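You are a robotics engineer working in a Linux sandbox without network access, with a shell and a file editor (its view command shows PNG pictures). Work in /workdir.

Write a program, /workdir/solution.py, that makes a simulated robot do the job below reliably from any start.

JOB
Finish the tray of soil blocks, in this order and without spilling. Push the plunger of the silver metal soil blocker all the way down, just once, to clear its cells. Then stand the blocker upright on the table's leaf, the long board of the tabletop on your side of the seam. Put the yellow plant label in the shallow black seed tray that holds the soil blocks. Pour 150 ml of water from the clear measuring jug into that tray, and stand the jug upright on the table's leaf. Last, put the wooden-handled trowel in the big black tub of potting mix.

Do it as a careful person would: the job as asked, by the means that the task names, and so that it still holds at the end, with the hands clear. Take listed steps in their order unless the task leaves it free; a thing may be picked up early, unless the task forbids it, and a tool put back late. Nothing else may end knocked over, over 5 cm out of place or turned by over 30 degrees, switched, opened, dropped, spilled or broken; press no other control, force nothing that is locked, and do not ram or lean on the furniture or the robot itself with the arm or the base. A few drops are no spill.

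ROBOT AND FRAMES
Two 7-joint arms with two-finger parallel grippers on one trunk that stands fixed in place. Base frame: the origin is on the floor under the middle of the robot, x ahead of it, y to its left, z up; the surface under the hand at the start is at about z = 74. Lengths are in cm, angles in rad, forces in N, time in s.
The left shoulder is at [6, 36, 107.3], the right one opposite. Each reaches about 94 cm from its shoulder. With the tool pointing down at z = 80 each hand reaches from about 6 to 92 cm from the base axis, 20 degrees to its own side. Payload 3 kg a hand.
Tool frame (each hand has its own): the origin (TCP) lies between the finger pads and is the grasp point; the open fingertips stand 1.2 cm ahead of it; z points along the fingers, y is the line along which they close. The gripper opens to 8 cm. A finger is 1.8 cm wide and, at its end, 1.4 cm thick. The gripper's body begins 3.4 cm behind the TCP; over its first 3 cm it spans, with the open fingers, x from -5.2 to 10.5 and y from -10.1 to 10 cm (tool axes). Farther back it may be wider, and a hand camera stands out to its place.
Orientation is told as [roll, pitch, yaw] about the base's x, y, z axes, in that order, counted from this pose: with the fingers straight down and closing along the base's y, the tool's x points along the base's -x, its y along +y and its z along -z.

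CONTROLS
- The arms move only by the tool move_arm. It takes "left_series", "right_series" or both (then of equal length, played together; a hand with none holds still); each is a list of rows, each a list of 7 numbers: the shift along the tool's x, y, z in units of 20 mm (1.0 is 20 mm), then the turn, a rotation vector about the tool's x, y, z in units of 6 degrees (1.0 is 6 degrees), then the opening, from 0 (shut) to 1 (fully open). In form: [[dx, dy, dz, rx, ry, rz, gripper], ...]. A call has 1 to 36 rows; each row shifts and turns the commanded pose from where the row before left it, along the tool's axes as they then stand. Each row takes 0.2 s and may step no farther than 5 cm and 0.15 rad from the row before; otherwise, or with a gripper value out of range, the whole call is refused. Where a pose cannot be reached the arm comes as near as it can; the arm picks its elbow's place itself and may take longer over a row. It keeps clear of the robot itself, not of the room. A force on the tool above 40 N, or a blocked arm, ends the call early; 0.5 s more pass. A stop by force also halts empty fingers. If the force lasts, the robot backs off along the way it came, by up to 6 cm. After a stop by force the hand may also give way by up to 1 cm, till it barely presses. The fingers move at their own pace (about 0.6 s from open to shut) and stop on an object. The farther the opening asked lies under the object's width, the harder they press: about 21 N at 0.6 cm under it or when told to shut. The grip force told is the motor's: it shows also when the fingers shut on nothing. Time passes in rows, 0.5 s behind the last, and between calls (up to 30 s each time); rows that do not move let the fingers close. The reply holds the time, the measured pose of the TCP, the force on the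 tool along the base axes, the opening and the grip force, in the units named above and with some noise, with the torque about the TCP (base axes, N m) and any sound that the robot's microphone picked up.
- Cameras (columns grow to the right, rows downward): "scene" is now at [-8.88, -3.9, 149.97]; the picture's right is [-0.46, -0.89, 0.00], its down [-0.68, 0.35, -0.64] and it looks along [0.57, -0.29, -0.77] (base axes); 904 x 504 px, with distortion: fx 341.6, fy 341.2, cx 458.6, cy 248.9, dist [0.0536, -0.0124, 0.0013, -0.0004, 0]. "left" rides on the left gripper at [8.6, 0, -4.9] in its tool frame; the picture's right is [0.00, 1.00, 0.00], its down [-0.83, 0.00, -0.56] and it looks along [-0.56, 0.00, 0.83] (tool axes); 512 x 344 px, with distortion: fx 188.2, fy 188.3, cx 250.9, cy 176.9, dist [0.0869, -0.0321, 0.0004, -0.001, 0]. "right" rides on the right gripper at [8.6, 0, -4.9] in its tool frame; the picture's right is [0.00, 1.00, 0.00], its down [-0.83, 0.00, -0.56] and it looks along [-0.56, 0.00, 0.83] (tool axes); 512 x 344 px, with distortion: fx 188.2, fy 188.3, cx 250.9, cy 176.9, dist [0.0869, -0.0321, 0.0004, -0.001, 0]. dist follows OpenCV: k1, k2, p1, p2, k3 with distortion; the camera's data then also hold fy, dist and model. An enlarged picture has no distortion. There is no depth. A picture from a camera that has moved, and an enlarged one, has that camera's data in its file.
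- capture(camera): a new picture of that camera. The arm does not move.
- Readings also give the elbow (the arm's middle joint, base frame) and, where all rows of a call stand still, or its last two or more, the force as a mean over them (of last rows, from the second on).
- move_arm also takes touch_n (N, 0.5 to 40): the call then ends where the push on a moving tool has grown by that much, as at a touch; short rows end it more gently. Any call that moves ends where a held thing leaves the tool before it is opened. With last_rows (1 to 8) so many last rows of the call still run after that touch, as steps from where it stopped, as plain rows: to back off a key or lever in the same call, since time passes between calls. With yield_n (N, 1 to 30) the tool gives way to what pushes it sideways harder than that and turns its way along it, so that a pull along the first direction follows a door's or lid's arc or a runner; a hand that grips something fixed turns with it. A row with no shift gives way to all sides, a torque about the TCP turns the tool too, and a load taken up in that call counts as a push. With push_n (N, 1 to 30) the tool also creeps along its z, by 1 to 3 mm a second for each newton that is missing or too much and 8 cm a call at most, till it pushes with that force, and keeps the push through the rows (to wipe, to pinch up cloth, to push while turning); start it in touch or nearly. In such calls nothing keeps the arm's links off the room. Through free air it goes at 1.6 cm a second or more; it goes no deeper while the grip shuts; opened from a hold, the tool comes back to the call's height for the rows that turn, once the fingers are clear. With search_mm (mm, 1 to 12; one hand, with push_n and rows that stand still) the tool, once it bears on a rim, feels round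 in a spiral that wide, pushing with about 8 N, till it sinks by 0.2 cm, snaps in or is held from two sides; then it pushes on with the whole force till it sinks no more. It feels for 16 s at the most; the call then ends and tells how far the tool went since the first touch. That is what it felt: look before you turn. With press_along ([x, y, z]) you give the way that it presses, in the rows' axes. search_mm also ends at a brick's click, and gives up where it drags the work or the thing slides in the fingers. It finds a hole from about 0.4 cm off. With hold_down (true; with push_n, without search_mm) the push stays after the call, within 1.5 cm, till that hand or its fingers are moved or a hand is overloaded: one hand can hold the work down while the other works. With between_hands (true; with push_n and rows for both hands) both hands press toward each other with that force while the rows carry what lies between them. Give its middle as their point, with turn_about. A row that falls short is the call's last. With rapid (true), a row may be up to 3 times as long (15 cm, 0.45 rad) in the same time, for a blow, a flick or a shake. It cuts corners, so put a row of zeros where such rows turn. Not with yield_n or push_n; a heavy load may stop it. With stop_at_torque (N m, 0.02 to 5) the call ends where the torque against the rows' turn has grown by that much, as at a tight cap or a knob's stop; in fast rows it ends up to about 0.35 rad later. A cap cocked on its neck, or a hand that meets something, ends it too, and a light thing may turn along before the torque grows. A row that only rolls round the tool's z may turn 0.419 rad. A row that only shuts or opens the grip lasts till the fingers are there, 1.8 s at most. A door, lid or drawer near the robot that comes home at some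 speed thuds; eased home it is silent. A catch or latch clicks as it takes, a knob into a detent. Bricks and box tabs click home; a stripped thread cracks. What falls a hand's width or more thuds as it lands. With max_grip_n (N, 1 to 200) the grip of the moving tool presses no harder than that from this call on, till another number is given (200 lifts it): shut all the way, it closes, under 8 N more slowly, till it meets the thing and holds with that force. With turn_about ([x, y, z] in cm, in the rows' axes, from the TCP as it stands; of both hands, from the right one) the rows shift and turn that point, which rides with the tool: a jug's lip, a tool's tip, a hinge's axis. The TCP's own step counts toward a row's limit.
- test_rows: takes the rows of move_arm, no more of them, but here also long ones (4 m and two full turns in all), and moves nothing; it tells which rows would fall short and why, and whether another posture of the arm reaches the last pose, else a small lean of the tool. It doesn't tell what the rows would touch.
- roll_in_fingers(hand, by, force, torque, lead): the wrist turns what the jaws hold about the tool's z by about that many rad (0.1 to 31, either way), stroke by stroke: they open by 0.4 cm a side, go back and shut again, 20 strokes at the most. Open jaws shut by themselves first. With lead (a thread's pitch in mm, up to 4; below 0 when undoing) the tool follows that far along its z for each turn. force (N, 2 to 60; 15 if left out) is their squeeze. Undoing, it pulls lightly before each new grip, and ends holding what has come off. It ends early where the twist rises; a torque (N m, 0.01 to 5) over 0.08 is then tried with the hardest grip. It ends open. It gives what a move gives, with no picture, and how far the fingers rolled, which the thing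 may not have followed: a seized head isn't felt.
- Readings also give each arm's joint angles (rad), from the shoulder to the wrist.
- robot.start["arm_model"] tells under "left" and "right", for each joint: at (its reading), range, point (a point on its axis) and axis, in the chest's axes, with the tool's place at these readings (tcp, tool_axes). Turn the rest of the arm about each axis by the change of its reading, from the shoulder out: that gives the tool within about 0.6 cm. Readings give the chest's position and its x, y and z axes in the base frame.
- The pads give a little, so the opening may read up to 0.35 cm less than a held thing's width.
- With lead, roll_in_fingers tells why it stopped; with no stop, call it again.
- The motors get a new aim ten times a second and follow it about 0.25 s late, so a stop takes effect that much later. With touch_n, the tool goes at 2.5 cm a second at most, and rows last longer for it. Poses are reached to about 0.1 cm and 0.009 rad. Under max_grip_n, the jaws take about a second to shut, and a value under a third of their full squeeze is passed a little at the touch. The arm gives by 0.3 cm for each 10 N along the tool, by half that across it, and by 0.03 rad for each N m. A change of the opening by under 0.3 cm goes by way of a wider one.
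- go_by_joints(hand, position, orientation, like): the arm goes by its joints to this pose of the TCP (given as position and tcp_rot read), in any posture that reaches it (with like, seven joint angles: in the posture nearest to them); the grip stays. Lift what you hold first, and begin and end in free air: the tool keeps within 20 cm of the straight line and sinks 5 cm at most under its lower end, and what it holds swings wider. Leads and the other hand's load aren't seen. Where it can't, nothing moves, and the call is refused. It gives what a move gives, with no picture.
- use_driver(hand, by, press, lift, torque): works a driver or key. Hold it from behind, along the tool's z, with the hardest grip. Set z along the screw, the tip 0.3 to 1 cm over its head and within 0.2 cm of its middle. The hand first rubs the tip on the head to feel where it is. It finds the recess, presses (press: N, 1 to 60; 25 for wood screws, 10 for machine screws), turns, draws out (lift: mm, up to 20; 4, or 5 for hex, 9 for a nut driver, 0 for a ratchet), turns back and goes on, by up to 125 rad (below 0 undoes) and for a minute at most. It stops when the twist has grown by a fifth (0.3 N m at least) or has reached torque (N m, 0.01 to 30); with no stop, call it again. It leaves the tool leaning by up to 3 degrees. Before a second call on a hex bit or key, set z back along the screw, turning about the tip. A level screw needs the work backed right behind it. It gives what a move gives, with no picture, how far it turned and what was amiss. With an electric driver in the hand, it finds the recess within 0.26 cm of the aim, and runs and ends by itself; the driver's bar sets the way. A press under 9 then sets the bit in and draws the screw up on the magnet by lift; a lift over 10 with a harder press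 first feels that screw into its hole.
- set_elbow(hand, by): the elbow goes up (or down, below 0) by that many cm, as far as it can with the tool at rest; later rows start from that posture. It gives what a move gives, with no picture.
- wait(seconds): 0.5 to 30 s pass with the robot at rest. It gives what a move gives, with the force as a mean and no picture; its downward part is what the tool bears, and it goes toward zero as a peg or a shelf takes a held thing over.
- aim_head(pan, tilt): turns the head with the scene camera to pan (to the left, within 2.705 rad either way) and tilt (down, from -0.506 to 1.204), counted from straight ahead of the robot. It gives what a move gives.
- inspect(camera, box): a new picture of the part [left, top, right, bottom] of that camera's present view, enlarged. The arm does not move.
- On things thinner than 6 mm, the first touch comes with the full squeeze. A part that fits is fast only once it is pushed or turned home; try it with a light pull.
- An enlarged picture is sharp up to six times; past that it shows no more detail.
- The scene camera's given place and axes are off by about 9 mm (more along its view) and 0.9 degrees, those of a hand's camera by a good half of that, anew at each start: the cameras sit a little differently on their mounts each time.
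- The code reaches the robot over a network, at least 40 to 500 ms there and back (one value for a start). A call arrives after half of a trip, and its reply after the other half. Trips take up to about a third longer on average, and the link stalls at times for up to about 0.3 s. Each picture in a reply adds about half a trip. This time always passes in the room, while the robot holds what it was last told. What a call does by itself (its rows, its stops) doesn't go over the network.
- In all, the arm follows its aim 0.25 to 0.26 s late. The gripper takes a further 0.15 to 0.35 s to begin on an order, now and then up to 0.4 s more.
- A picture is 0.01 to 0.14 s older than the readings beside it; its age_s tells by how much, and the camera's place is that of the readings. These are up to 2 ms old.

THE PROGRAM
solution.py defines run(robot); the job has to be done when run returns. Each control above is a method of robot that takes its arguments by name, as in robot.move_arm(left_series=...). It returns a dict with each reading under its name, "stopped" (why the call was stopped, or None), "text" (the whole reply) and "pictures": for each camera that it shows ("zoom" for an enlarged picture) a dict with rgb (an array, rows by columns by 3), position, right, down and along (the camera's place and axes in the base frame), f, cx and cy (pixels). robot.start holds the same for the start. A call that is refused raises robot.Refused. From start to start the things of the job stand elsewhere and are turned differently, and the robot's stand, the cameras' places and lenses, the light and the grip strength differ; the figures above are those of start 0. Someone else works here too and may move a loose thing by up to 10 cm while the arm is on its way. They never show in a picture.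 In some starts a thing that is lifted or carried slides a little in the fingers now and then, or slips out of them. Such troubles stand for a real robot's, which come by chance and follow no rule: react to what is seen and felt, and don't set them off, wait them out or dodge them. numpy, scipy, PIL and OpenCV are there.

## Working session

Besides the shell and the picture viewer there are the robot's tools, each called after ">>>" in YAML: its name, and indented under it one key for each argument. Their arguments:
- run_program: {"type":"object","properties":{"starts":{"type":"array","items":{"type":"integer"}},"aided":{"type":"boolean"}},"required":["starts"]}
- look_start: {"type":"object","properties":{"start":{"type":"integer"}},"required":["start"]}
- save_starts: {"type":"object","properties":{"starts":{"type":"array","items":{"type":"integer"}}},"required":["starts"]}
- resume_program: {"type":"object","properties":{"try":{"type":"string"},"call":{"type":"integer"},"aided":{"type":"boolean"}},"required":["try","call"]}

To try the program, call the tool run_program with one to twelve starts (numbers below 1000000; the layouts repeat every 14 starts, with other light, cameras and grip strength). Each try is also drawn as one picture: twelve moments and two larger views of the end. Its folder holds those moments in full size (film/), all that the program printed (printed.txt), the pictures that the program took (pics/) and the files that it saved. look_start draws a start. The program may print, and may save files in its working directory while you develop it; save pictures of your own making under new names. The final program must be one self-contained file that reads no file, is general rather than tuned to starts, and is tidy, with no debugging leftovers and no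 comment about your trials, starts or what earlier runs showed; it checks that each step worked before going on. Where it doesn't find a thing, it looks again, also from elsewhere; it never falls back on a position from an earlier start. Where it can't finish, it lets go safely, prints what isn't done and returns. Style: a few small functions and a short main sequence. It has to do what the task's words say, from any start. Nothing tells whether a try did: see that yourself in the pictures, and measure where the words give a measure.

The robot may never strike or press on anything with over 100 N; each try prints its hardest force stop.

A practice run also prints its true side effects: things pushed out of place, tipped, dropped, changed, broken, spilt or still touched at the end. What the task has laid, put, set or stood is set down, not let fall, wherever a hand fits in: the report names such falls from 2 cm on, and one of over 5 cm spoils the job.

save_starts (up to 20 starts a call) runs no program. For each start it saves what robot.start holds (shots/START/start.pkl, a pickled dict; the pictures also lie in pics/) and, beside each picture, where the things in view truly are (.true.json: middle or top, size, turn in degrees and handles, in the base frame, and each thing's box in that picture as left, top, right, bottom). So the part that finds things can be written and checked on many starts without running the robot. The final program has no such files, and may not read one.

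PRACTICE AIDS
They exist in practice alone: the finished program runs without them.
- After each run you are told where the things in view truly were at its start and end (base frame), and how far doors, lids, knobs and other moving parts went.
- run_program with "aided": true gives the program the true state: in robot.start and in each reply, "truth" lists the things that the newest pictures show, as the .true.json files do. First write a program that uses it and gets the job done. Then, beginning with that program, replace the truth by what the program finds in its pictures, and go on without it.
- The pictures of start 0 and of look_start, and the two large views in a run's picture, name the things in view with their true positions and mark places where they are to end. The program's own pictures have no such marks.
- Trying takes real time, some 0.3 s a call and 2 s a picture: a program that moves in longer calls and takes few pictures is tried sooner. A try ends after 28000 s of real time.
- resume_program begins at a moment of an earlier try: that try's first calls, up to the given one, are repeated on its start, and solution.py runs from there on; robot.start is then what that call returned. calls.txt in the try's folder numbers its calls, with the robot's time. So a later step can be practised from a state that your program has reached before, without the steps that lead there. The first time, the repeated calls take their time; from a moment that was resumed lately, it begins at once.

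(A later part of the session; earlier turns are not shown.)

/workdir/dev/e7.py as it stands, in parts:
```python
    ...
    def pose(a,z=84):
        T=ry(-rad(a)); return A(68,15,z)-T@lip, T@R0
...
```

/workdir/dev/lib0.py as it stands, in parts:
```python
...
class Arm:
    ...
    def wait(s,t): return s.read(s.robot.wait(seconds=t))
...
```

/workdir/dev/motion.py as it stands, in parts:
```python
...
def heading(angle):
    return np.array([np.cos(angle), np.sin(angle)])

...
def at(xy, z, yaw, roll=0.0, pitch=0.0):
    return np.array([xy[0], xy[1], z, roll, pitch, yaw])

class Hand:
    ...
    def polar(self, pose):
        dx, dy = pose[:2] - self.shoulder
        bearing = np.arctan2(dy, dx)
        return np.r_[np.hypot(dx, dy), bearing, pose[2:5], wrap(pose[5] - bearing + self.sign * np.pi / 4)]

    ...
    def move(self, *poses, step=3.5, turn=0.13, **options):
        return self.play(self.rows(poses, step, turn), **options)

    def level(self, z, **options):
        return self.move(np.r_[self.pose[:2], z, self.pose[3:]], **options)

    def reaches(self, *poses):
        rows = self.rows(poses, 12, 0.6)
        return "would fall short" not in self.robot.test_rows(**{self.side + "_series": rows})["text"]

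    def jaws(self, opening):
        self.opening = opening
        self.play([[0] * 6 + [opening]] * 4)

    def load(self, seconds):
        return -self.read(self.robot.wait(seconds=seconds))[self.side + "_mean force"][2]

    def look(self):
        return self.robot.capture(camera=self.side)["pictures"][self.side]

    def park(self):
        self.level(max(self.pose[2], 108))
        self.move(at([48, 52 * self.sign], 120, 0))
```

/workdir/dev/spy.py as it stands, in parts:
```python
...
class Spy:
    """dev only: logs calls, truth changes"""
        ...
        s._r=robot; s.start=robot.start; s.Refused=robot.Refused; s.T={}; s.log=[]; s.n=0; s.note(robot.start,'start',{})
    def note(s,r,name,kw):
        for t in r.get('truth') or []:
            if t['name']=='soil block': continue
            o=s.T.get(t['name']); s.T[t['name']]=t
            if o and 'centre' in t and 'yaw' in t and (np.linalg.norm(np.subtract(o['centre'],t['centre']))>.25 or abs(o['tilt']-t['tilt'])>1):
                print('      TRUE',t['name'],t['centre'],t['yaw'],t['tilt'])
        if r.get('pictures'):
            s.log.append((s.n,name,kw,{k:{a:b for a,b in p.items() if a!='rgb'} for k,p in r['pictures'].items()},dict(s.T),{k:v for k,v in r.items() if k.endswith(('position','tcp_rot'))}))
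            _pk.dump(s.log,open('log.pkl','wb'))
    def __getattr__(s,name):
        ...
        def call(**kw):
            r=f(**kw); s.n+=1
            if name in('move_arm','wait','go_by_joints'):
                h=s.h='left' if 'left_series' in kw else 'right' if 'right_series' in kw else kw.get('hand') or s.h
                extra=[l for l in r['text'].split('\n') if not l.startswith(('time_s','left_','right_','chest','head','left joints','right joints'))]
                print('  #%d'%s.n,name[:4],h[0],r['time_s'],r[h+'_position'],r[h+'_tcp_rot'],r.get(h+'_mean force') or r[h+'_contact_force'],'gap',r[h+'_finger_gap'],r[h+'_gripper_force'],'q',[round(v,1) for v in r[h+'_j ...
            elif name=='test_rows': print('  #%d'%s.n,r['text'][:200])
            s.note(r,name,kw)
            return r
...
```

```bash
cd /workdir; cat > lg <<'EOF'
#!/bin/bash
# lg file from to
grep -v '^$' $1 | sed 's/: the force on the tool.*//; s/out of reach, approached as far as the arm can//' | awk -v a=$2 -v b=$3 '/^ *#[0-9]+/{n=substr($1,2)+0} n>=a&&n<=b' | sed -E 's/\] \[-?0\.0[0-9]*, -?0\.0[0-9]*, ([^]]*)\] \[/] [\1] [/; s/ move//; s/, / /g' | cut -c1-${4:-200}
EOF
chmod +x lg; ./lg runs/010_start6/printed.txt 129 133; echo; ./lg runs/010_start0/printed.txt 84 102; echo;  ./lg runs/010_start0/printed.txt 115 122;  echo; ./lg runs/010_start1/printed.txt 90 101; ./lg runs/010_start11/printed.txt 44 62 260
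```

```text
  #129 l 304.2 [33.89 -32.11 77.44] [-3.035] [0.2 0.1 -1.2] gap 2.31 44.1 q [0.8 1.1 0.6 1.3 -0.7 0.9 -1.5] 
      TRUE garden trowel [39.8 -31.5 75.8] -84.0 78
  #130 wait l 307.1 [33.88 -32.12 77.44] [-3.035] [0.15 0.15 -1.36] gap 2.31 44.5 q [0.8 1.1 0.6 1.3 -0.7 0.9 -1.5] 
  #131 l 309.4 [33.97 -32.12 89.41] [-3.035] [-0.3 0.2 1.1] gap 0.02 34.0 q [0.7 0.9 0.7 1.3 -0.6 1.1 -1.6] stopped in row 8 (left hand): the held thing left the tool; the commanded pose is now the me
      TRUE garden trowel [39.1 -30.6 74.6] -89.0 84
  #133 l 312.6 [48.92 -32.04 91.41] [-1.908] [-0.5 -1.0 0.2] gap 0.02 34.1 q [0.9 1.3 0.4 0.5 -0.4 1.4 -0.8] left hand : row 9 (row 9: the arm is stretched; short by 0.3 cm and 0.017 rad)

  #84 l 158.5 [33.0 -12.54 85.61] [-0.311] [-0.2 0.4 -0.1] gap 8.04 0.0 q [0.5 0.4 0.5 2.2 -0.3 0.6 1.0] 
  #85 l 160.4 [33.02 -12.5 85.62] [-0.311] [0.03 0.25 0.19] gap 4.85 21.0 q [0.5 0.4 0.5 2.2 -0.3 0.6 1.0] 
  #86 l 162.2 [32.92 -12.53 87.53] [-0.311] [-0.1 0.1 -5.4] gap 4.79 19.6 q [0.5 0.4 0.6 2.2 -0.3 0.6 1.0] 
      TRUE measuring jug [34.8 -6.8 82.7] -107.0 3
  #87 l 163.9 [33.04 -12.58 90.04] [-0.309] [-0.4 0.0 -6.3] gap 4.79 20.2 q [0.5 0.3 0.6 2.2 -0.3 0.7 0.9] 
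      TRUE measuring jug [34.9 -6.9 85.2] -107.0 3
  #89 l 172.4 [43.03 5.0 94.05] [1.566] [-0.1 0.4 -4.5] gap 4.79 19.9 q [2.2 0.7 -1.6 2.4 0.9 1.0 1.6] 
      TRUE measuring jug [37.0 5.1 89.1] 0.0 4
  #91 l 180.6 [77.03 5.28 97.6] [-0.777 0.004 1.569] [0.2 0.3 -5.4] gap 4.81 19.1 q [1.4 1.1 -1.1 1.7 1.2 0.4 1.4] 
      TRUE measuring jug [76.6 5.3 89.5] 4.0 48
  #92 wait l 196.2 [77.02 5.27 97.53] [-0.785 0.003 1.569] [-0.01 -0.03 -5.03] gap 4.81 19.2 q [1.4 1.1 -1.1 1.7 1.2 0.3 1.4] 
  #94 l 199.9 [74.17 5.19 95.76] [-1.06 0.0 1.578] [0.3 -1.0 -5.3] gap 4.81 19.4 q [1.4 1.1 -1.0 1.6 1.9 -0.1 0.8] 
      TRUE measuring jug [76.0 5.3 87.9] 6.0 64
  #95 wait l 206.6 [74.14 5.2 95.74] [-1.058 0.0 1.578] [0.04 0.05 -3.97] gap 4.81 19.1 q [1.4 1.1 -1.0 1.6 1.9 -0.1 0.8] 
  #96 l 208.5 [77.02 5.16 97.51] [-0.798 0.0 1.569] [-0.1 -0.6 -4.2] gap 4.81 19.0 q [1.3 1.0 -1.1 1.7 1.1 0.3 1.4] 
      TRUE measuring jug [76.7 5.2 89.4] 3.0 49
  #97 wait l 224.1 [77.06 5.15 97.53] [-0.787 0.0 1.569] [0.03 0.05 -3.7] gap 4.81 19.4 q [1.3 1.0 -1.1 1.7 1.1 0.3 1.4] 
POURED 5.03 135.57594291539246
  #99 l 232.2 [42.96 5.08 93.93] [1.569] [0.4 -0.3 -4.1] gap 4.81 18.4 q [2.2 0.6 -1.5 2.4 0.8 1.0 1.7] 
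      TRUE measuring jug [36.8 5.1 88.7] 2.0 2
  #101 l 234.3 [42.93 5.09 87.96] [1.569] [0.5 -0.1 -2.8] gap 4.81 19.0 q [2.0 0.6 -1.3 2.4 0.9 0.9 1.6] 
      TRUE measuring jug [36.7 5.1 82.8] 2.0 1
  #102 l 236.5 [42.98 5.04 86.5] [1.567] [-0.3 0.0 -3.6] gap 4.81 18.5 q [2.0 0.7 -1.3 2.4 0.9 0.8 1.6] stopped in row 8 (left hand)
      TRUE measuring jug [36.7 5.1 81.3] 2.0 1

  #116 l 267.5 [27.1 -34.48 75.9] [3.14] [0.0 0.6 0.4] gap 6.37 0.0 q [0.9 1.1 0.5 1.3 -0.6 0.9 -1.6] 
  #117 l 268.4 [27.1 -34.46 75.54] [3.14] [0.2 0.4 -0.7] gap 6.37 0.1 q [0.9 1.1 0.5 1.3 -0.6 0.9 -1.6] 
  #118 l 270.5 [27.11 -34.47 75.57] [3.14] [0.07 -0.15 0.31] gap 2.34 21.5 q [0.9 1.1 0.5 1.3 -0.6 0.9 -1.6] 
  #119 l 272.4 [27.13 -34.53 77.52] [3.14] [0.1 0.2 -1.3] gap 2.34 21.3 q [0.9 1.1 0.5 1.3 -0.6 0.9 -1.6] 
      TRUE garden trowel [33.0 -34.6 75.9] -91.0 78
  #120 wait l 275.0 [27.13 -34.53 77.51] [3.14] [-0.09 0.22 -1.18] gap 2.34 21.3 q [0.9 1.1 0.5 1.3 -0.6 0.9 -1.6] 
  #121 l 277.5 [27.08 -34.57 94.98] [3.141] [0.9 0.1 -1.1] gap 2.34 21.0 q [0.8 0.8 0.6 1.3 -0.5 1.2 -1.6] 
      TRUE garden trowel [31.9 -34.6 91.2] -90.0 59

  #90 l 171.7 [47.91 10.07 94.14] [1.573] [0.8 0.2 -5.5] gap 4.81 35.8 q [2.1 0.6 -1.5 2.3 0.8 0.9 1.6] 
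      TRUE measuring jug [41.8 10.1 89.3] -1.0 3
  #92 l 179.6 [82.08 10.2 97.37] [-0.772 0.01 1.571] [-0.5 -0.5 -3.8] gap 4.81 35.3 q [1.2 1.1 -1.0 1.5 1.2 0.4 1.3] 
      TRUE measuring jug [81.1 10.1 89.7] -1.0 46
  #93 wait l 195.2 [81.98 10.14 97.32] [-0.782 0.007 1.569] [0.07 0.08 -5.03] gap 4.81 35.8 q [1.2 1.1 -1.0 1.5 1.2 0.3 1.3] 
  #95 l 199.1 [79.12 10.26 95.7] [-1.056 0.005 1.574] [0.4 0.6 -4.3] gap 4.78 36.2 q [1.1 1.1 -0.9 1.5 2.1 -0.1 0.4] 
      TRUE measuring jug [80.3 10.2 88.0] -1.0 62
  #96 wait l 205.7 [79.13 10.23 95.67] [-1.063 0.004 1.575] [-0.02 -0.02 -4.06] gap 4.78 35.4 q [1.2 1.1 -0.9 1.5 2.1 -0.1 0.4] 
  #97 l 207.7 [82.03 10.13 97.6] [-0.79 0.002 1.569] [-0.7 0.9 -4.6] gap 4.78 35.6 q [1.1 1.0 -1.0 1.5 1.1 0.3 1.3] 
      TRUE measuring jug [81.2 10.2 89.9] -1.0 47
  #98 wait l 223.3 [82.12 10.11 97.57] [-0.78 -0.005 1.569] [0.0 -0.05 -3.93] gap 4.78 35.0 q [1.1 1.0 -1.0 1.5 1.1 0.3 1.4] 
POURED 5.03 112.13047910295619
  #100 l 230.8 [47.98 10.1 93.93] [1.569] [0.1 0.3 -4.0] gap 4.78 35.5 q [2.0 0.5 -1.5 2.3 0.7 0.9 1.6] 
      TRUE measuring jug [41.7 10.1 89.3] -1.0 0
  #44 l 78.6 [69.11 21.81 108.04] [-0.015] [-0.7 0.0 -6.8] gap 0.6 25.8 q [0.1 0.3 0.1 1.6 -0.0 1.2 0.2] 
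      TRUE soil blocker [69.4 22.5 91.7] 179.0 2
  #46 l 86.2 [35.05 85.09 107.96] [0.002] [1.6 -0.2 -6.7] gap 0.59 26.4 q [-0.6 0.1 -0.4 2.0 0.0 1.1 -1.1] 
      TRUE soil blocker [34.8 86.9 91.7] -180.0 7
      TRUE soil blocker [34.8 86.6 91.7] -180.0 5
  #48 l 88.3 [34.98 85.01 101.51] [0.002] [0.7 -0.6 -6.7] gap 0.59 26.1 q [-0.6 0.1 -0.4 2.1 0.1 1.0 -1.1] 
      TRUE soil blocker [34.6 86.4 85.3] -180.0 5
  #49 l 90.8 [35.03 85.07 99.57] [0.002] [0.6 -0.5 -5.7] gap 0.59 26.3 q [-0.7 0.2 -0.4 2.1 0.1 0.9 -1.1] stopped in row 9 (left hand)
      TRUE soil blocker [34.7 86.5 83.3] -180.0 5
  #50 l 92.7 [35.04 85.02 99.55] [0.002] [-0.28 0.41 -0.83] gap 4.8 0.0 q [-0.7 0.2 -0.4 2.1 0.1 0.9 -1.1] 
      TRUE soil blocker [34.7 87.0 82.7] 180.0 0
  #51 l 94.0 [34.98 84.83 110.19] [0.002] [-0.4 0.9 -0.6] gap 4.8 0.1 q [-0.6 0.0 -0.4 1.9 0.0 1.2 -1.0] 
  #53 l 95.2 [34.99 84.83 110.17] [0.002] [0.31 -0.26 0.29] gap 4.8 0.1 q [-0.6 0.0 -0.4 1.9 0.0 1.2 -1.0] 
  #54 l 98.3 [48.1 51.89 119.87] [0.003] [-0.1 -0.4 1.0] gap 4.8 0.1 q [-0.3 -0.4 -0.0 2.1 -0.0 1.4 -0.3] 
  #57 right hand would fall short: row 9 10 11 12 (row 9: the arm would meet the other arm; short by 0.5 cm and 0.0 rad; another posture of the arm reaches the last pose)
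  #58 r 106.5 [22.94 22.82 109.87] [1.25] [0.2 0.1 0.2] gap 4.8 0.1 q [0.8 0.2 0.5 1.8 -0.1 1.2 0.1] right hand : row 33 (row 33: the arm would meet the other arm; short by 0.9 cm and 0
  #60 r 107.7 [22.94 22.81 109.88] [1.25] [-0.1 -0.2 -0.1] gap 4.8 0.0 q [0.8 0.2 0.5 1.8 -0.1 1.2 0.1] right hand : row 1 (row 1: the arm would meet the other arm; short by 3.2 cm and 0.0
  #62 r 109.1 [22.95 22.79 109.77] [1.25] [-1.2 0.9 0.5] gap 4.8 0.0 q [0.8 0.2 0.5 1.8 -0.1 1.2 0.1] right hand : row 2 (row 2: the arm would meet the other arm; short by 0.4 cm and 0.0
```

```bash
cd /workdir; sed -i "s/print('      TRUE'/s.out('      TRUE'/; s/print('  #%d'/s.out('  #%d'/g; s/^    def note(s,r,name,kw):/    def out(s,*a): print(*a,file=open('spy.txt','a'))\n    def note(s,r,name,kw):/" dev/spy.py
cat > dev/e9.py <<'EOF'

def run(robot):
    robot=Spy(robot)
    L,R=Hand(robot,'left'),Hand(robot,'right')
    def T(n):
        t=robot.T[n]; c=np.array((t.get('centre') or t['top'])[:2]); y=np.radians(t['yaw'])
        if n=='measuring jug': c=c-1.7*heading(y)
        if n=='garden trowel': y+=np.pi/2
        return np.r_[c,y]
    L.park(); R.park()
    for H in (L,R):
      for xy in ([22.7,23.3],[23,30],[23,38],[24,46],[28,28],[28,36],[28,44],[32,36],[32,46]):
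        xy=np.array(xy,float); s=''
        out=(xy-L.shoulder)/np.linalg.norm(xy-L.shoulder)
        for y in np.radians(np.arange(-180,180,45)+27):
            if abs(H.polar(at(xy,0,y))[5])>2.7: s+=' '; continue
            s+='+' if H.reaches(at(xy+(10*out if H is L else [5,-10]),102,y),at(xy,84,y),at(xy,75.2,y)) else '-'
        print(H.side,xy,round(H.polar(at(xy,0,0))[0]),s)
    j=T('measuring jug'); H=R
    xy=j[:2]+8*heading(j[2]); y=j[2]+np.pi/2
    H.move(at(xy,110,y),at(xy,92,y)); H.move(at(xy,83,y),step=.3,touch_n=2.5); z0=H.pose[2]
    for dz in (.1,.6,1.1,1.6,2.1,2.6,3.1):
        H.move(at(xy,z0+dz,y),step=.3); H.jaws(0); print(H.pose[:3],H.gap); H.jaws(.85)
    H.level(108)
    t=T('garden trowel')
    for off,z in ((-4.6,75.35),(-3.6,75.35),(-2,75.35)):
        t=T('garden trowel')
        xy=t[:2]+off*heading(t[2]); H.opening=.6
        H.move(at(xy,100,t[2],0,.4),at(xy,80,t[2],0,.4)); H.move(at(xy,74.5,t[2],0,.4),step=.3,touch_n=2.5); H.level(H.pose[2]+.15); H.jaws(0)
        p=H.pose.copy(); H.level(85,step=1); print(off,p,H.gap,H.load(5),np.mean([robot.wait(seconds=.5)['right_moment'] for _ in range(8)],0)); H.look(); print(robot.T['garden trowel'])
        H.level(74,step=.4,touch_n=2.5); H.jaws(.6); H.look()
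EOF
cat dev/motion.py dev/spy.py dev/e9.py > solution.py
```

```text
(no output)
```

>>> run_program:
  starts: [14]
  aided: true

```text
start 14: the program ran to its end; ended at 163 s after 207 calls; force stops 3, the hardest at 40 N; side effects: none; picture: runs/011_start14/film.png
truly, at the start (base frame, cm): soil blocker plunger middle [69.4, 1.8, 85.1], slid to -0.0 (shut 0.0, open 5.3); soil blocker middle [69.3, 1.8, 83.2], turned -180.0 degrees; table leaf top [35.0, 20.0, 74.0], turned -180.0 degrees; plant label middle [27.6, 17.9, 74.1], turned -97.0 degrees; seed tray middle [81.3, 1.0, 77.2], turned 176.0 degrees; measuring jug middle [35.0, -6.6, 81.2], turned -108.0 degrees; garden trowel middle [33.1, -34.7, 74.6], turned -90.0 degrees; mixing tub middle [79.9, -34.5, 81.8], turned 178.0 degrees
truly, at the end (base frame, cm): soil blocker plunger middle [69.4, 1.8, 85.1], slid to -0.0 (shut 0.0, open 5.3); soil blocker middle [69.3, 1.8, 83.2], turned -180.0 degrees; table leaf top [35.0, 20.0, 74.0], turned -180.0 degrees; plant label middle [27.6, 17.9, 74.1], turned -97.0 degrees; seed tray middle [81.3, 1.0, 77.2], turned 176.0 degrees; measuring jug middle [35.1, -6.5, 81.2], turned -110.0 degrees; garden trowel middle [31.7, -40.7, 74.6], turned -91.0 degrees; mixing tub middle [79.9, -34.5, 81.8], turned 178.0 degrees
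truly, parts that move: soil blocker plunger slides from 0 (shut) to 53 (open) mm: -0 at the start, -0 to -0 on the way, -0 at the end
left [22.7 23.3] 21 ------ -
left [23. 30.] 18 ------ -
left [23. 38.] 17 ------  
left [24. 46.] 21 ------- 
left [28. 28.] 23 ------ -
left [28. 36.] 22 ------ -
left [28. 44.] 23 ------- 
left [32. 36.] 26 ++++++ -
left [32. 46.] 28 -++++++ 
right [22.7 23.3] 62 ++ +++++
right [23. 30.] 68 +- -+-++
right [23. 38.] 76 -- -----
right [24. 46.] 84 -- -----
right [28. 28.] 68 ++ +++++
right [28. 36.] 75 ++ +++++
right [28. 44.] 83 -- -----
right [32. 36.] 77 ++ +++++
right [32. 46.] 86 -- -----
[ 33.04 -12.55  85.11] 4.87
[ 33.09 -12.67  85.76] 4.83
[ 33.08 -12.66  86.18] 4.79
[ 33.03 -12.46  86.64] 4.78
[ 33.07 -12.68  87.26] 4.66
[ 32.99 -12.56  87.64] 4.5
[ 33.22 -12.51  88.53] 0.6
-4.6 [ 2.850e+01 -3.465e+01  7.560e+01 -2.000e-03  3.980e-01 -5.000e-03] 0.0 -0.04 [ 0.00125 -0.00375  0.01375]
{'name': 'garden trowel', 'centre': [32.8, -40.7, 74.6], 'size': [6.2, 3.9, 30.0], 'yaw': -91.0, 'tilt': 84, 'foot_top_z': [71.1, 78.1]}
-3.6 [ 2.899e+01 -4.061e+01  7.562e+01 -2.000e-03  4.020e-01 -2.100e-02] 0.01 -0.05 [ 0.0025  -0.00375  0.005  ]
{'name': 'garden trowel', 'centre': [32.5, -40.7, 74.6], 'size': [6.2, 3.9, 30.0], 'yaw': -91.0, 'tilt': 84, 'foot_top_z': [71.1, 78.1]}
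-2 [ 3.060e+01 -4.060e+01  7.566e+01 -4.000e-03  3.930e-01 -2.100e-02] 0.83 1.62 [0.0175  0.05625 0.00875]
{'name': 'garden trowel', 'centre': [31.7, -40.7, 83.9], 'size': [6.2, 3.9, 30.0], 'yaw': -91.0, 'tilt': 84, 'foot_top_z': [80.4, 87.4]}
```

```bash
cd /workdir; d=$(ls -d runs/* | tail -1); ls $d; head -18 $d/printed.txt; grep "fall short" $d/spy.txt | sed -E 's/.*(left|right) hand.*\(row [0-9]+: ([^;]*);[^;]*;(.*)/\1 \2 \3/' | sort | uniq -c
```

```text
calls.txt
film
film.png
log.pkl
pics
printed.txt
solution.py
spy.txt
left [22.7 23.3] 21 ------ -
left [23. 30.] 18 ------ -
left [23. 38.] 17 ------  
left [24. 46.] 21 ------- 
left [28. 28.] 23 ------ -
left [28. 36.] 22 ------ -
left [28. 44.] 23 ------- 
left [32. 36.] 26 ++++++ -
left [32. 46.] 28 -++++++ 
right [22.7 23.3] 62 ++ +++++
right [23. 30.] 68 +- -+-++
right [23. 38.] 76 -- -----
right [24. 46.] 84 -- -----
right [28. 28.] 68 ++ +++++
right [28. 36.] 75 ++ +++++
right [28. 44.] 83 -- -----
right [32. 36.] 77 ++ +++++
right [32. 46.] 86 -- -----
     22 left joint 2, 4 at its end (1 is at the shoulder)  another posture of the arm reaches the last pose)
      3 left joint 2, 4 at its end (1 is at the shoulder)  no clear posture reaches the last pose from here; it does with the tool turne
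      1 left joint 2, 4 at its end (1 is at the shoulder)  no clear posture reaches the last pose from here; it does with the tool turned b
     10 left joint 4 at its end (1 is at the shoulder)  another posture of the arm reaches the last pose)
      2 left joint 4 at its end (1 is at the shoulder)  no clear posture reaches the last pose from here; it does with the tool turned b
      9 left the arm would meet the robot's body  another posture of the arm reaches the last pose)
      2 left the arm would meet the robot's body  no clear posture reaches the last pose from here; it does with the tool turned by [-0.
      1 left the arm would meet the robot's body  no clear posture reaches the last pose from here; it does with the tool turned by [0.1
     14 right the arm is stretched  no clear posture reaches the last pose from here)
      2 right the arm would meet the other arm  another posture of the arm reaches the last pose)
     12 right the arm would meet the other arm  no clear posture reaches the last pose from here)
      3 right the arm would meet the robot's body  no clear posture reaches the last pose from here; it does with the tool turned by [0.157,
```

```bash
cd /workdir; ./lg runs/011_start14/spy.txt 155 207 230 | grep -v "wait r"
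```

```text
  #155 r 68.2 [28.49 -34.65 75.48] [0.0 0.398 -0.005] [0.0 -0.5 -1.0] gap 4.85 0.1 q [0.1 0.2 -0.0 2.9 0.1 0.4 -0.0] stops so far: 2 the hardest at 40 N | stopped in row 18 (right hand)
  #156 r 69.0 [28.51 -34.65 75.6] [-0.002 0.398 -0.005] [-0.3 -0.1 -0.5] gap 4.85 0.1 q [0.1 0.2 -0.0 2.9 0.1 0.4 -0.0] stops so far: 2 the hardest at 40 N
  #157 r 71.1 [28.5 -34.65 75.6] [-0.002 0.398 -0.005] [-0.24 -0.21 -0.13] gap 0.0 27.4 q [0.1 0.2 -0.0 2.9 0.1 0.4 -0.0] stops so far: 2 the hardest at 40 N
  #158 r 73.7 [28.64 -34.62 85.08] [-0.001 0.396 -0.005] [0.9 0.0 0.8] gap 0.0 28.1 q [0.1 -0.2 -0.0 3.0 0.0 0.8 0.0] stops so far: 2 the hardest at 40 N
  #169 r 93.6 [28.44 -34.7 75.45] [-0.002 0.4 -0.005] [-0.3 0.2 0.6] gap 0.0 27.8 q [0.1 0.2 -0.0 2.9 0.1 0.4 -0.0] stops so far: 3 the hardest at 40 N | stopped in row 26 (right hand)
  #170 r 95.6 [28.45 -34.7 75.46] [-0.002 0.4 -0.005] [0.08 0.25 0.01] gap 4.83 0.0 q [0.1 0.2 -0.0 2.9 0.1 0.4 -0.0] stops so far: 3 the hardest at 40 N
  #172 r 99.1 [29.37 -40.6 80.0] [0.004 0.401 -0.012] [-1.3 0.5 0.0] gap 4.83 0.1 q [-0.0 0.0 -0.1 2.9 -0.1 0.6 -0.1] stops so far: 3 the hardest at 40 N
  #173 r 103.2 [28.98 -40.6 75.5] [-0.002 0.402 -0.021] [-0.2 -0.7 -0.6] gap 4.83 0.1 q [-0.0 0.2 -0.1 2.9 -0.1 0.4 -0.1] stops so far: 3 the hardest at 40 N | stopped in row 17 (right hand)
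  #174 r 103.9 [28.99 -40.62 75.63] [-0.004 0.402 -0.021] [0.6 -0.8 -0.2] gap 4.83 0.1 q [-0.0 0.2 -0.1 2.9 -0.1 0.4 -0.1] stops so far: 3 the hardest at 40 N
  #175 r 105.7 [28.99 -40.61 75.62] [-0.002 0.402 -0.021] [0.09 0.15 -0.01] gap 2.13 39.1 q [-0.0 0.2 -0.1 2.9 -0.1 0.4 -0.1] stops so far: 3 the hardest at 40 N
  #176 r 108.2 [28.88 -40.64 83.43] [-0.004 0.402 -0.021] [-0.2 -0.2 -0.1] gap 0.01 30.2 q [-0.0 -0.2 -0.2 3.0 -0.1 0.7 -0.0] stops so far: 3 the hardest at 40 N | stopped in row 10 (right hand): the held thing left the tool; the 
      TRUE garden trowel [32.5 -40.7 74.6] -91.0 84
  #187 r 126.2 [28.9 -40.69 77.97] [-0.004 0.402 -0.021] [0.5 0.4 0.6] gap 0.01 30.8 q [-0.0 0.1 -0.1 2.9 -0.1 0.5 -0.1] stops so far: 3 the hardest at 40 N | stopped in row 16 (right hand)
  #188 r 128.2 [28.91 -40.67 77.96] [-0.004 0.402 -0.021] [-0.01 0.2 0.11] gap 4.77 0.1 q [-0.0 0.1 -0.1 2.9 -0.1 0.5 -0.1] stops so far: 3 the hardest at 40 N
  #190 r 131.5 [30.44 -40.73 79.8] [0.0 0.403 -0.019] [-1.0 0.9 0.4] gap 4.77 0.0 q [-0.0 0.0 -0.1 2.9 -0.1 0.6 -0.1] stops so far: 3 the hardest at 40 N
  #191 r 135.5 [30.67 -40.62 75.47] [0.0 0.4 -0.019] [-0.7 0.0 0.1] gap 4.77 0.2 q [-0.0 0.2 -0.1 2.9 -0.1 0.4 -0.1] stops so far: 3 the hardest at 40 N | stopped in row 17 (right hand)
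  #192 r 136.3 [30.57 -40.6 75.65] [-0.004 0.393 -0.021] [0.7 0.2 -0.3] gap 4.77 0.1 q [-0.0 0.2 -0.1 2.9 -0.1 0.4 -0.1] stops so far: 3 the hardest at 40 N
  #193 r 138.3 [30.6 -40.6 75.66] [-0.004 0.393 -0.021] [0.29 -0.06 0.57] gap 0.83 38.3 q [-0.0 0.2 -0.1 2.9 -0.1 0.4 -0.1] stops so far: 3 the hardest at 40 N
      TRUE garden trowel [31.8 -40.6 74.6] -91.0 84
  #194 r 140.8 [30.56 -40.65 84.87] [-0.004 0.395 -0.019] [0.1 -0.3 -1.2] gap 0.83 38.9 q [-0.0 -0.2 -0.1 2.9 -0.1 0.8 -0.0] stops so far: 3 the hardest at 40 N
      TRUE garden trowel [31.8 -40.7 83.8] -91.0 84
  #205 r 160.8 [30.64 -40.69 75.66] [-0.003 0.393 -0.019] [0.4 -1.2 3.1] gap 0.83 38.8 q [-0.0 0.2 -0.1 2.9 -0.1 0.4 -0.1] stops so far: 3 the hardest at 40 N | stopped in row 26 (right hand)
      TRUE garden trowel [31.8 -40.7 74.6] -91.0 84
  #206 r 162.8 [30.6 -40.67 75.66] [-0.003 0.393 -0.019] [0.12 0.03 -0.12] gap 4.76 0.2 q [-0.0 0.2 -0.1 2.9 -0.1 0.4 -0.1] stops so far: 3 the hardest at 40 N
```

```bash
cd /workdir; ls; ls dev; ls runs; cat dev/motion.py; cat dev/spy.py
```

```text
dev
lg
mont.py
pics
runs
shots
solution.py
start0
v
e1.py
e2.py
e3.py
e4.py
e5.py
e6.py
e7.py
e8.py
e9.py
lib0.py
motion.py
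spy.py
tools.py
002_start2
003_start2
004_start2
005_start2
006_start2
007_start2
008_start2
009_start2
010_start0
010_start1
010_start11
010_start6
011_start14
import numpy as np
from scipy.spatial.transform import Rotation

TABLE = 74.0
DOWN = np.diag([-1.0, 1.0, -1.0])

def wrap(angle):
    return (angle + np.pi) % (2 * np.pi) - np.pi

def heading(angle):
    return np.array([np.cos(angle), np.sin(angle)])

def axes(pose):
    return Rotation.from_euler("xyz", pose[3:]).as_matrix() @ DOWN

def at(xy, z, yaw, roll=0.0, pitch=0.0):
    return np.array([xy[0], xy[1], z, roll, pitch, yaw])

class Hand:
    def __init__(self, robot, side):
        self.robot, self.side = robot, side
        self.sign = 1 if side == "left" else -1
        self.shoulder = np.array([6.0, 36.0 * self.sign])
        self.opening = 1.0
        self.read(robot.start)

    def read(self, reply):
        self.pose = np.r_[reply[self.side + "_position"], reply[self.side + "_tcp_rot"]]
        self.gap = reply[self.side + "_finger_gap"]
        return reply

    def polar(self, pose):
        dx, dy = pose[:2] - self.shoulder
        bearing = np.arctan2(dy, dx)
        return np.r_[np.hypot(dx, dy), bearing, pose[2:5], wrap(pose[5] - bearing + self.sign * np.pi / 4)]

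    def rows(self, poses, step, turn):
        rows, last = [], self.pose
        for goal in poses:
            a, b = self.polar(last), self.polar(goal)
            d = b - a
            length = np.linalg.norm([d[0], d[1] * max(a[0], b[0]), d[2]])
            count = int(max(length / step, np.linalg.norm([d[3], d[4], d[5] + d[1]]) / turn)) + 1
            for r, bearing, z, roll, pitch, twist in np.linspace(a, b, count + 1)[1:]:
                pose = at(self.shoulder + r * heading(bearing), z, twist + bearing - self.sign * np.pi / 4, roll, pitch)
                frame = axes(last).T
                spin = Rotation.from_matrix(frame @ axes(pose)).as_rotvec(degrees=True)
                rows.append(np.r_[frame @ (pose - last)[:3] / 2, spin / 6, self.opening].tolist())
                last = pose
        return rows

    def play(self, rows, **options):
        for i in range(0, len(rows), 36):
            reply = self.read(self.robot.move_arm(**{self.side + "_series": rows[i:i + 36]}, **options))
            if reply["stopped"]:
                return reply["stopped"]

    def move(self, *poses, step=3.5, turn=0.13, **options):
        return self.play(self.rows(poses, step, turn), **options)

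    def level(self, z, **options):
        return self.move(np.r_[self.pose[:2], z, self.pose[3:]], **options)

    def reaches(self, *poses):
        rows = self.rows(poses, 12, 0.6)
        return "would fall short" not in self.robot.test_rows(**{self.side + "_series": rows})["text"]

    def jaws(self, opening):
        self.opening = opening
        self.play([[0] * 6 + [opening]] * 4)

    def load(self, seconds):
        return -self.read(self.robot.wait(seconds=seconds))[self.side + "_mean force"][2]

    def look(self):
        return self.robot.capture(camera=self.side)["pictures"][self.side]

    def park(self):
        self.level(max(self.pose[2], 108))
        self.move(at([48, 52 * self.sign], 120, 0))

import pickle as _pk, time as _tm
class Spy:
    """dev only: logs calls, truth changes"""
    def __init__(s,robot):
        s._r=robot; s.start=robot.start; s.Refused=robot.Refused; s.T={}; s.log=[]; s.n=0; s.note(robot.start,'start',{})
    def out(s,*a): print(*a,file=open('spy.txt','a'))
    def note(s,r,name,kw):
        for t in r.get('truth') or []:
            if t['name']=='soil block': continue
            o=s.T.get(t['name']); s.T[t['name']]=t
            if o and 'centre' in t and 'yaw' in t and (np.linalg.norm(np.subtract(o['centre'],t['centre']))>.25 or abs(o['tilt']-t['tilt'])>1):
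                s.out('      TRUE',t['name'],t['centre'],t['yaw'],t['tilt'])
        if r.get('pictures'):
            s.log.append((s.n,name,kw,{k:{a:b for a,b in p.items() if a!='rgb'} for k,p in r['pictures'].items()},dict(s.T),{k:v for k,v in r.items() if k.endswith(('position','tcp_rot'))}))
            _pk.dump(s.log,open('log.pkl','wb'))
    def __getattr__(s,name):
        f=getattr(s._r,name)
        def call(**kw):
            r=f(**kw); s.n+=1
            if name in('move_arm','wait','go_by_joints'):
                h=s.h='left' if 'left_series' in kw else 'right' if 'right_series' in kw else kw.get('hand') or s.h
                extra=[l for l in r['text'].split('\n') if not l.startswith(('time_s','left_','right_','chest','head','left joints','right joints'))]
                s.out('  #%d'%s.n,name[:4],h[0],r['time_s'],r[h+'_position'],r[h+'_tcp_rot'],r.get(h+'_mean force') or r[h+'_contact_force'],'gap',r[h+'_finger_gap'],r[h+'_gripper_force'],'q',[round(v,1) for v in r[h+'_joint angles']],' | '.join(extra)[:130])
            elif name=='test_rows': s.out('  #%d'%s.n,r['text'][:200])
            s.note(r,name,kw)
            return r
        return call
```

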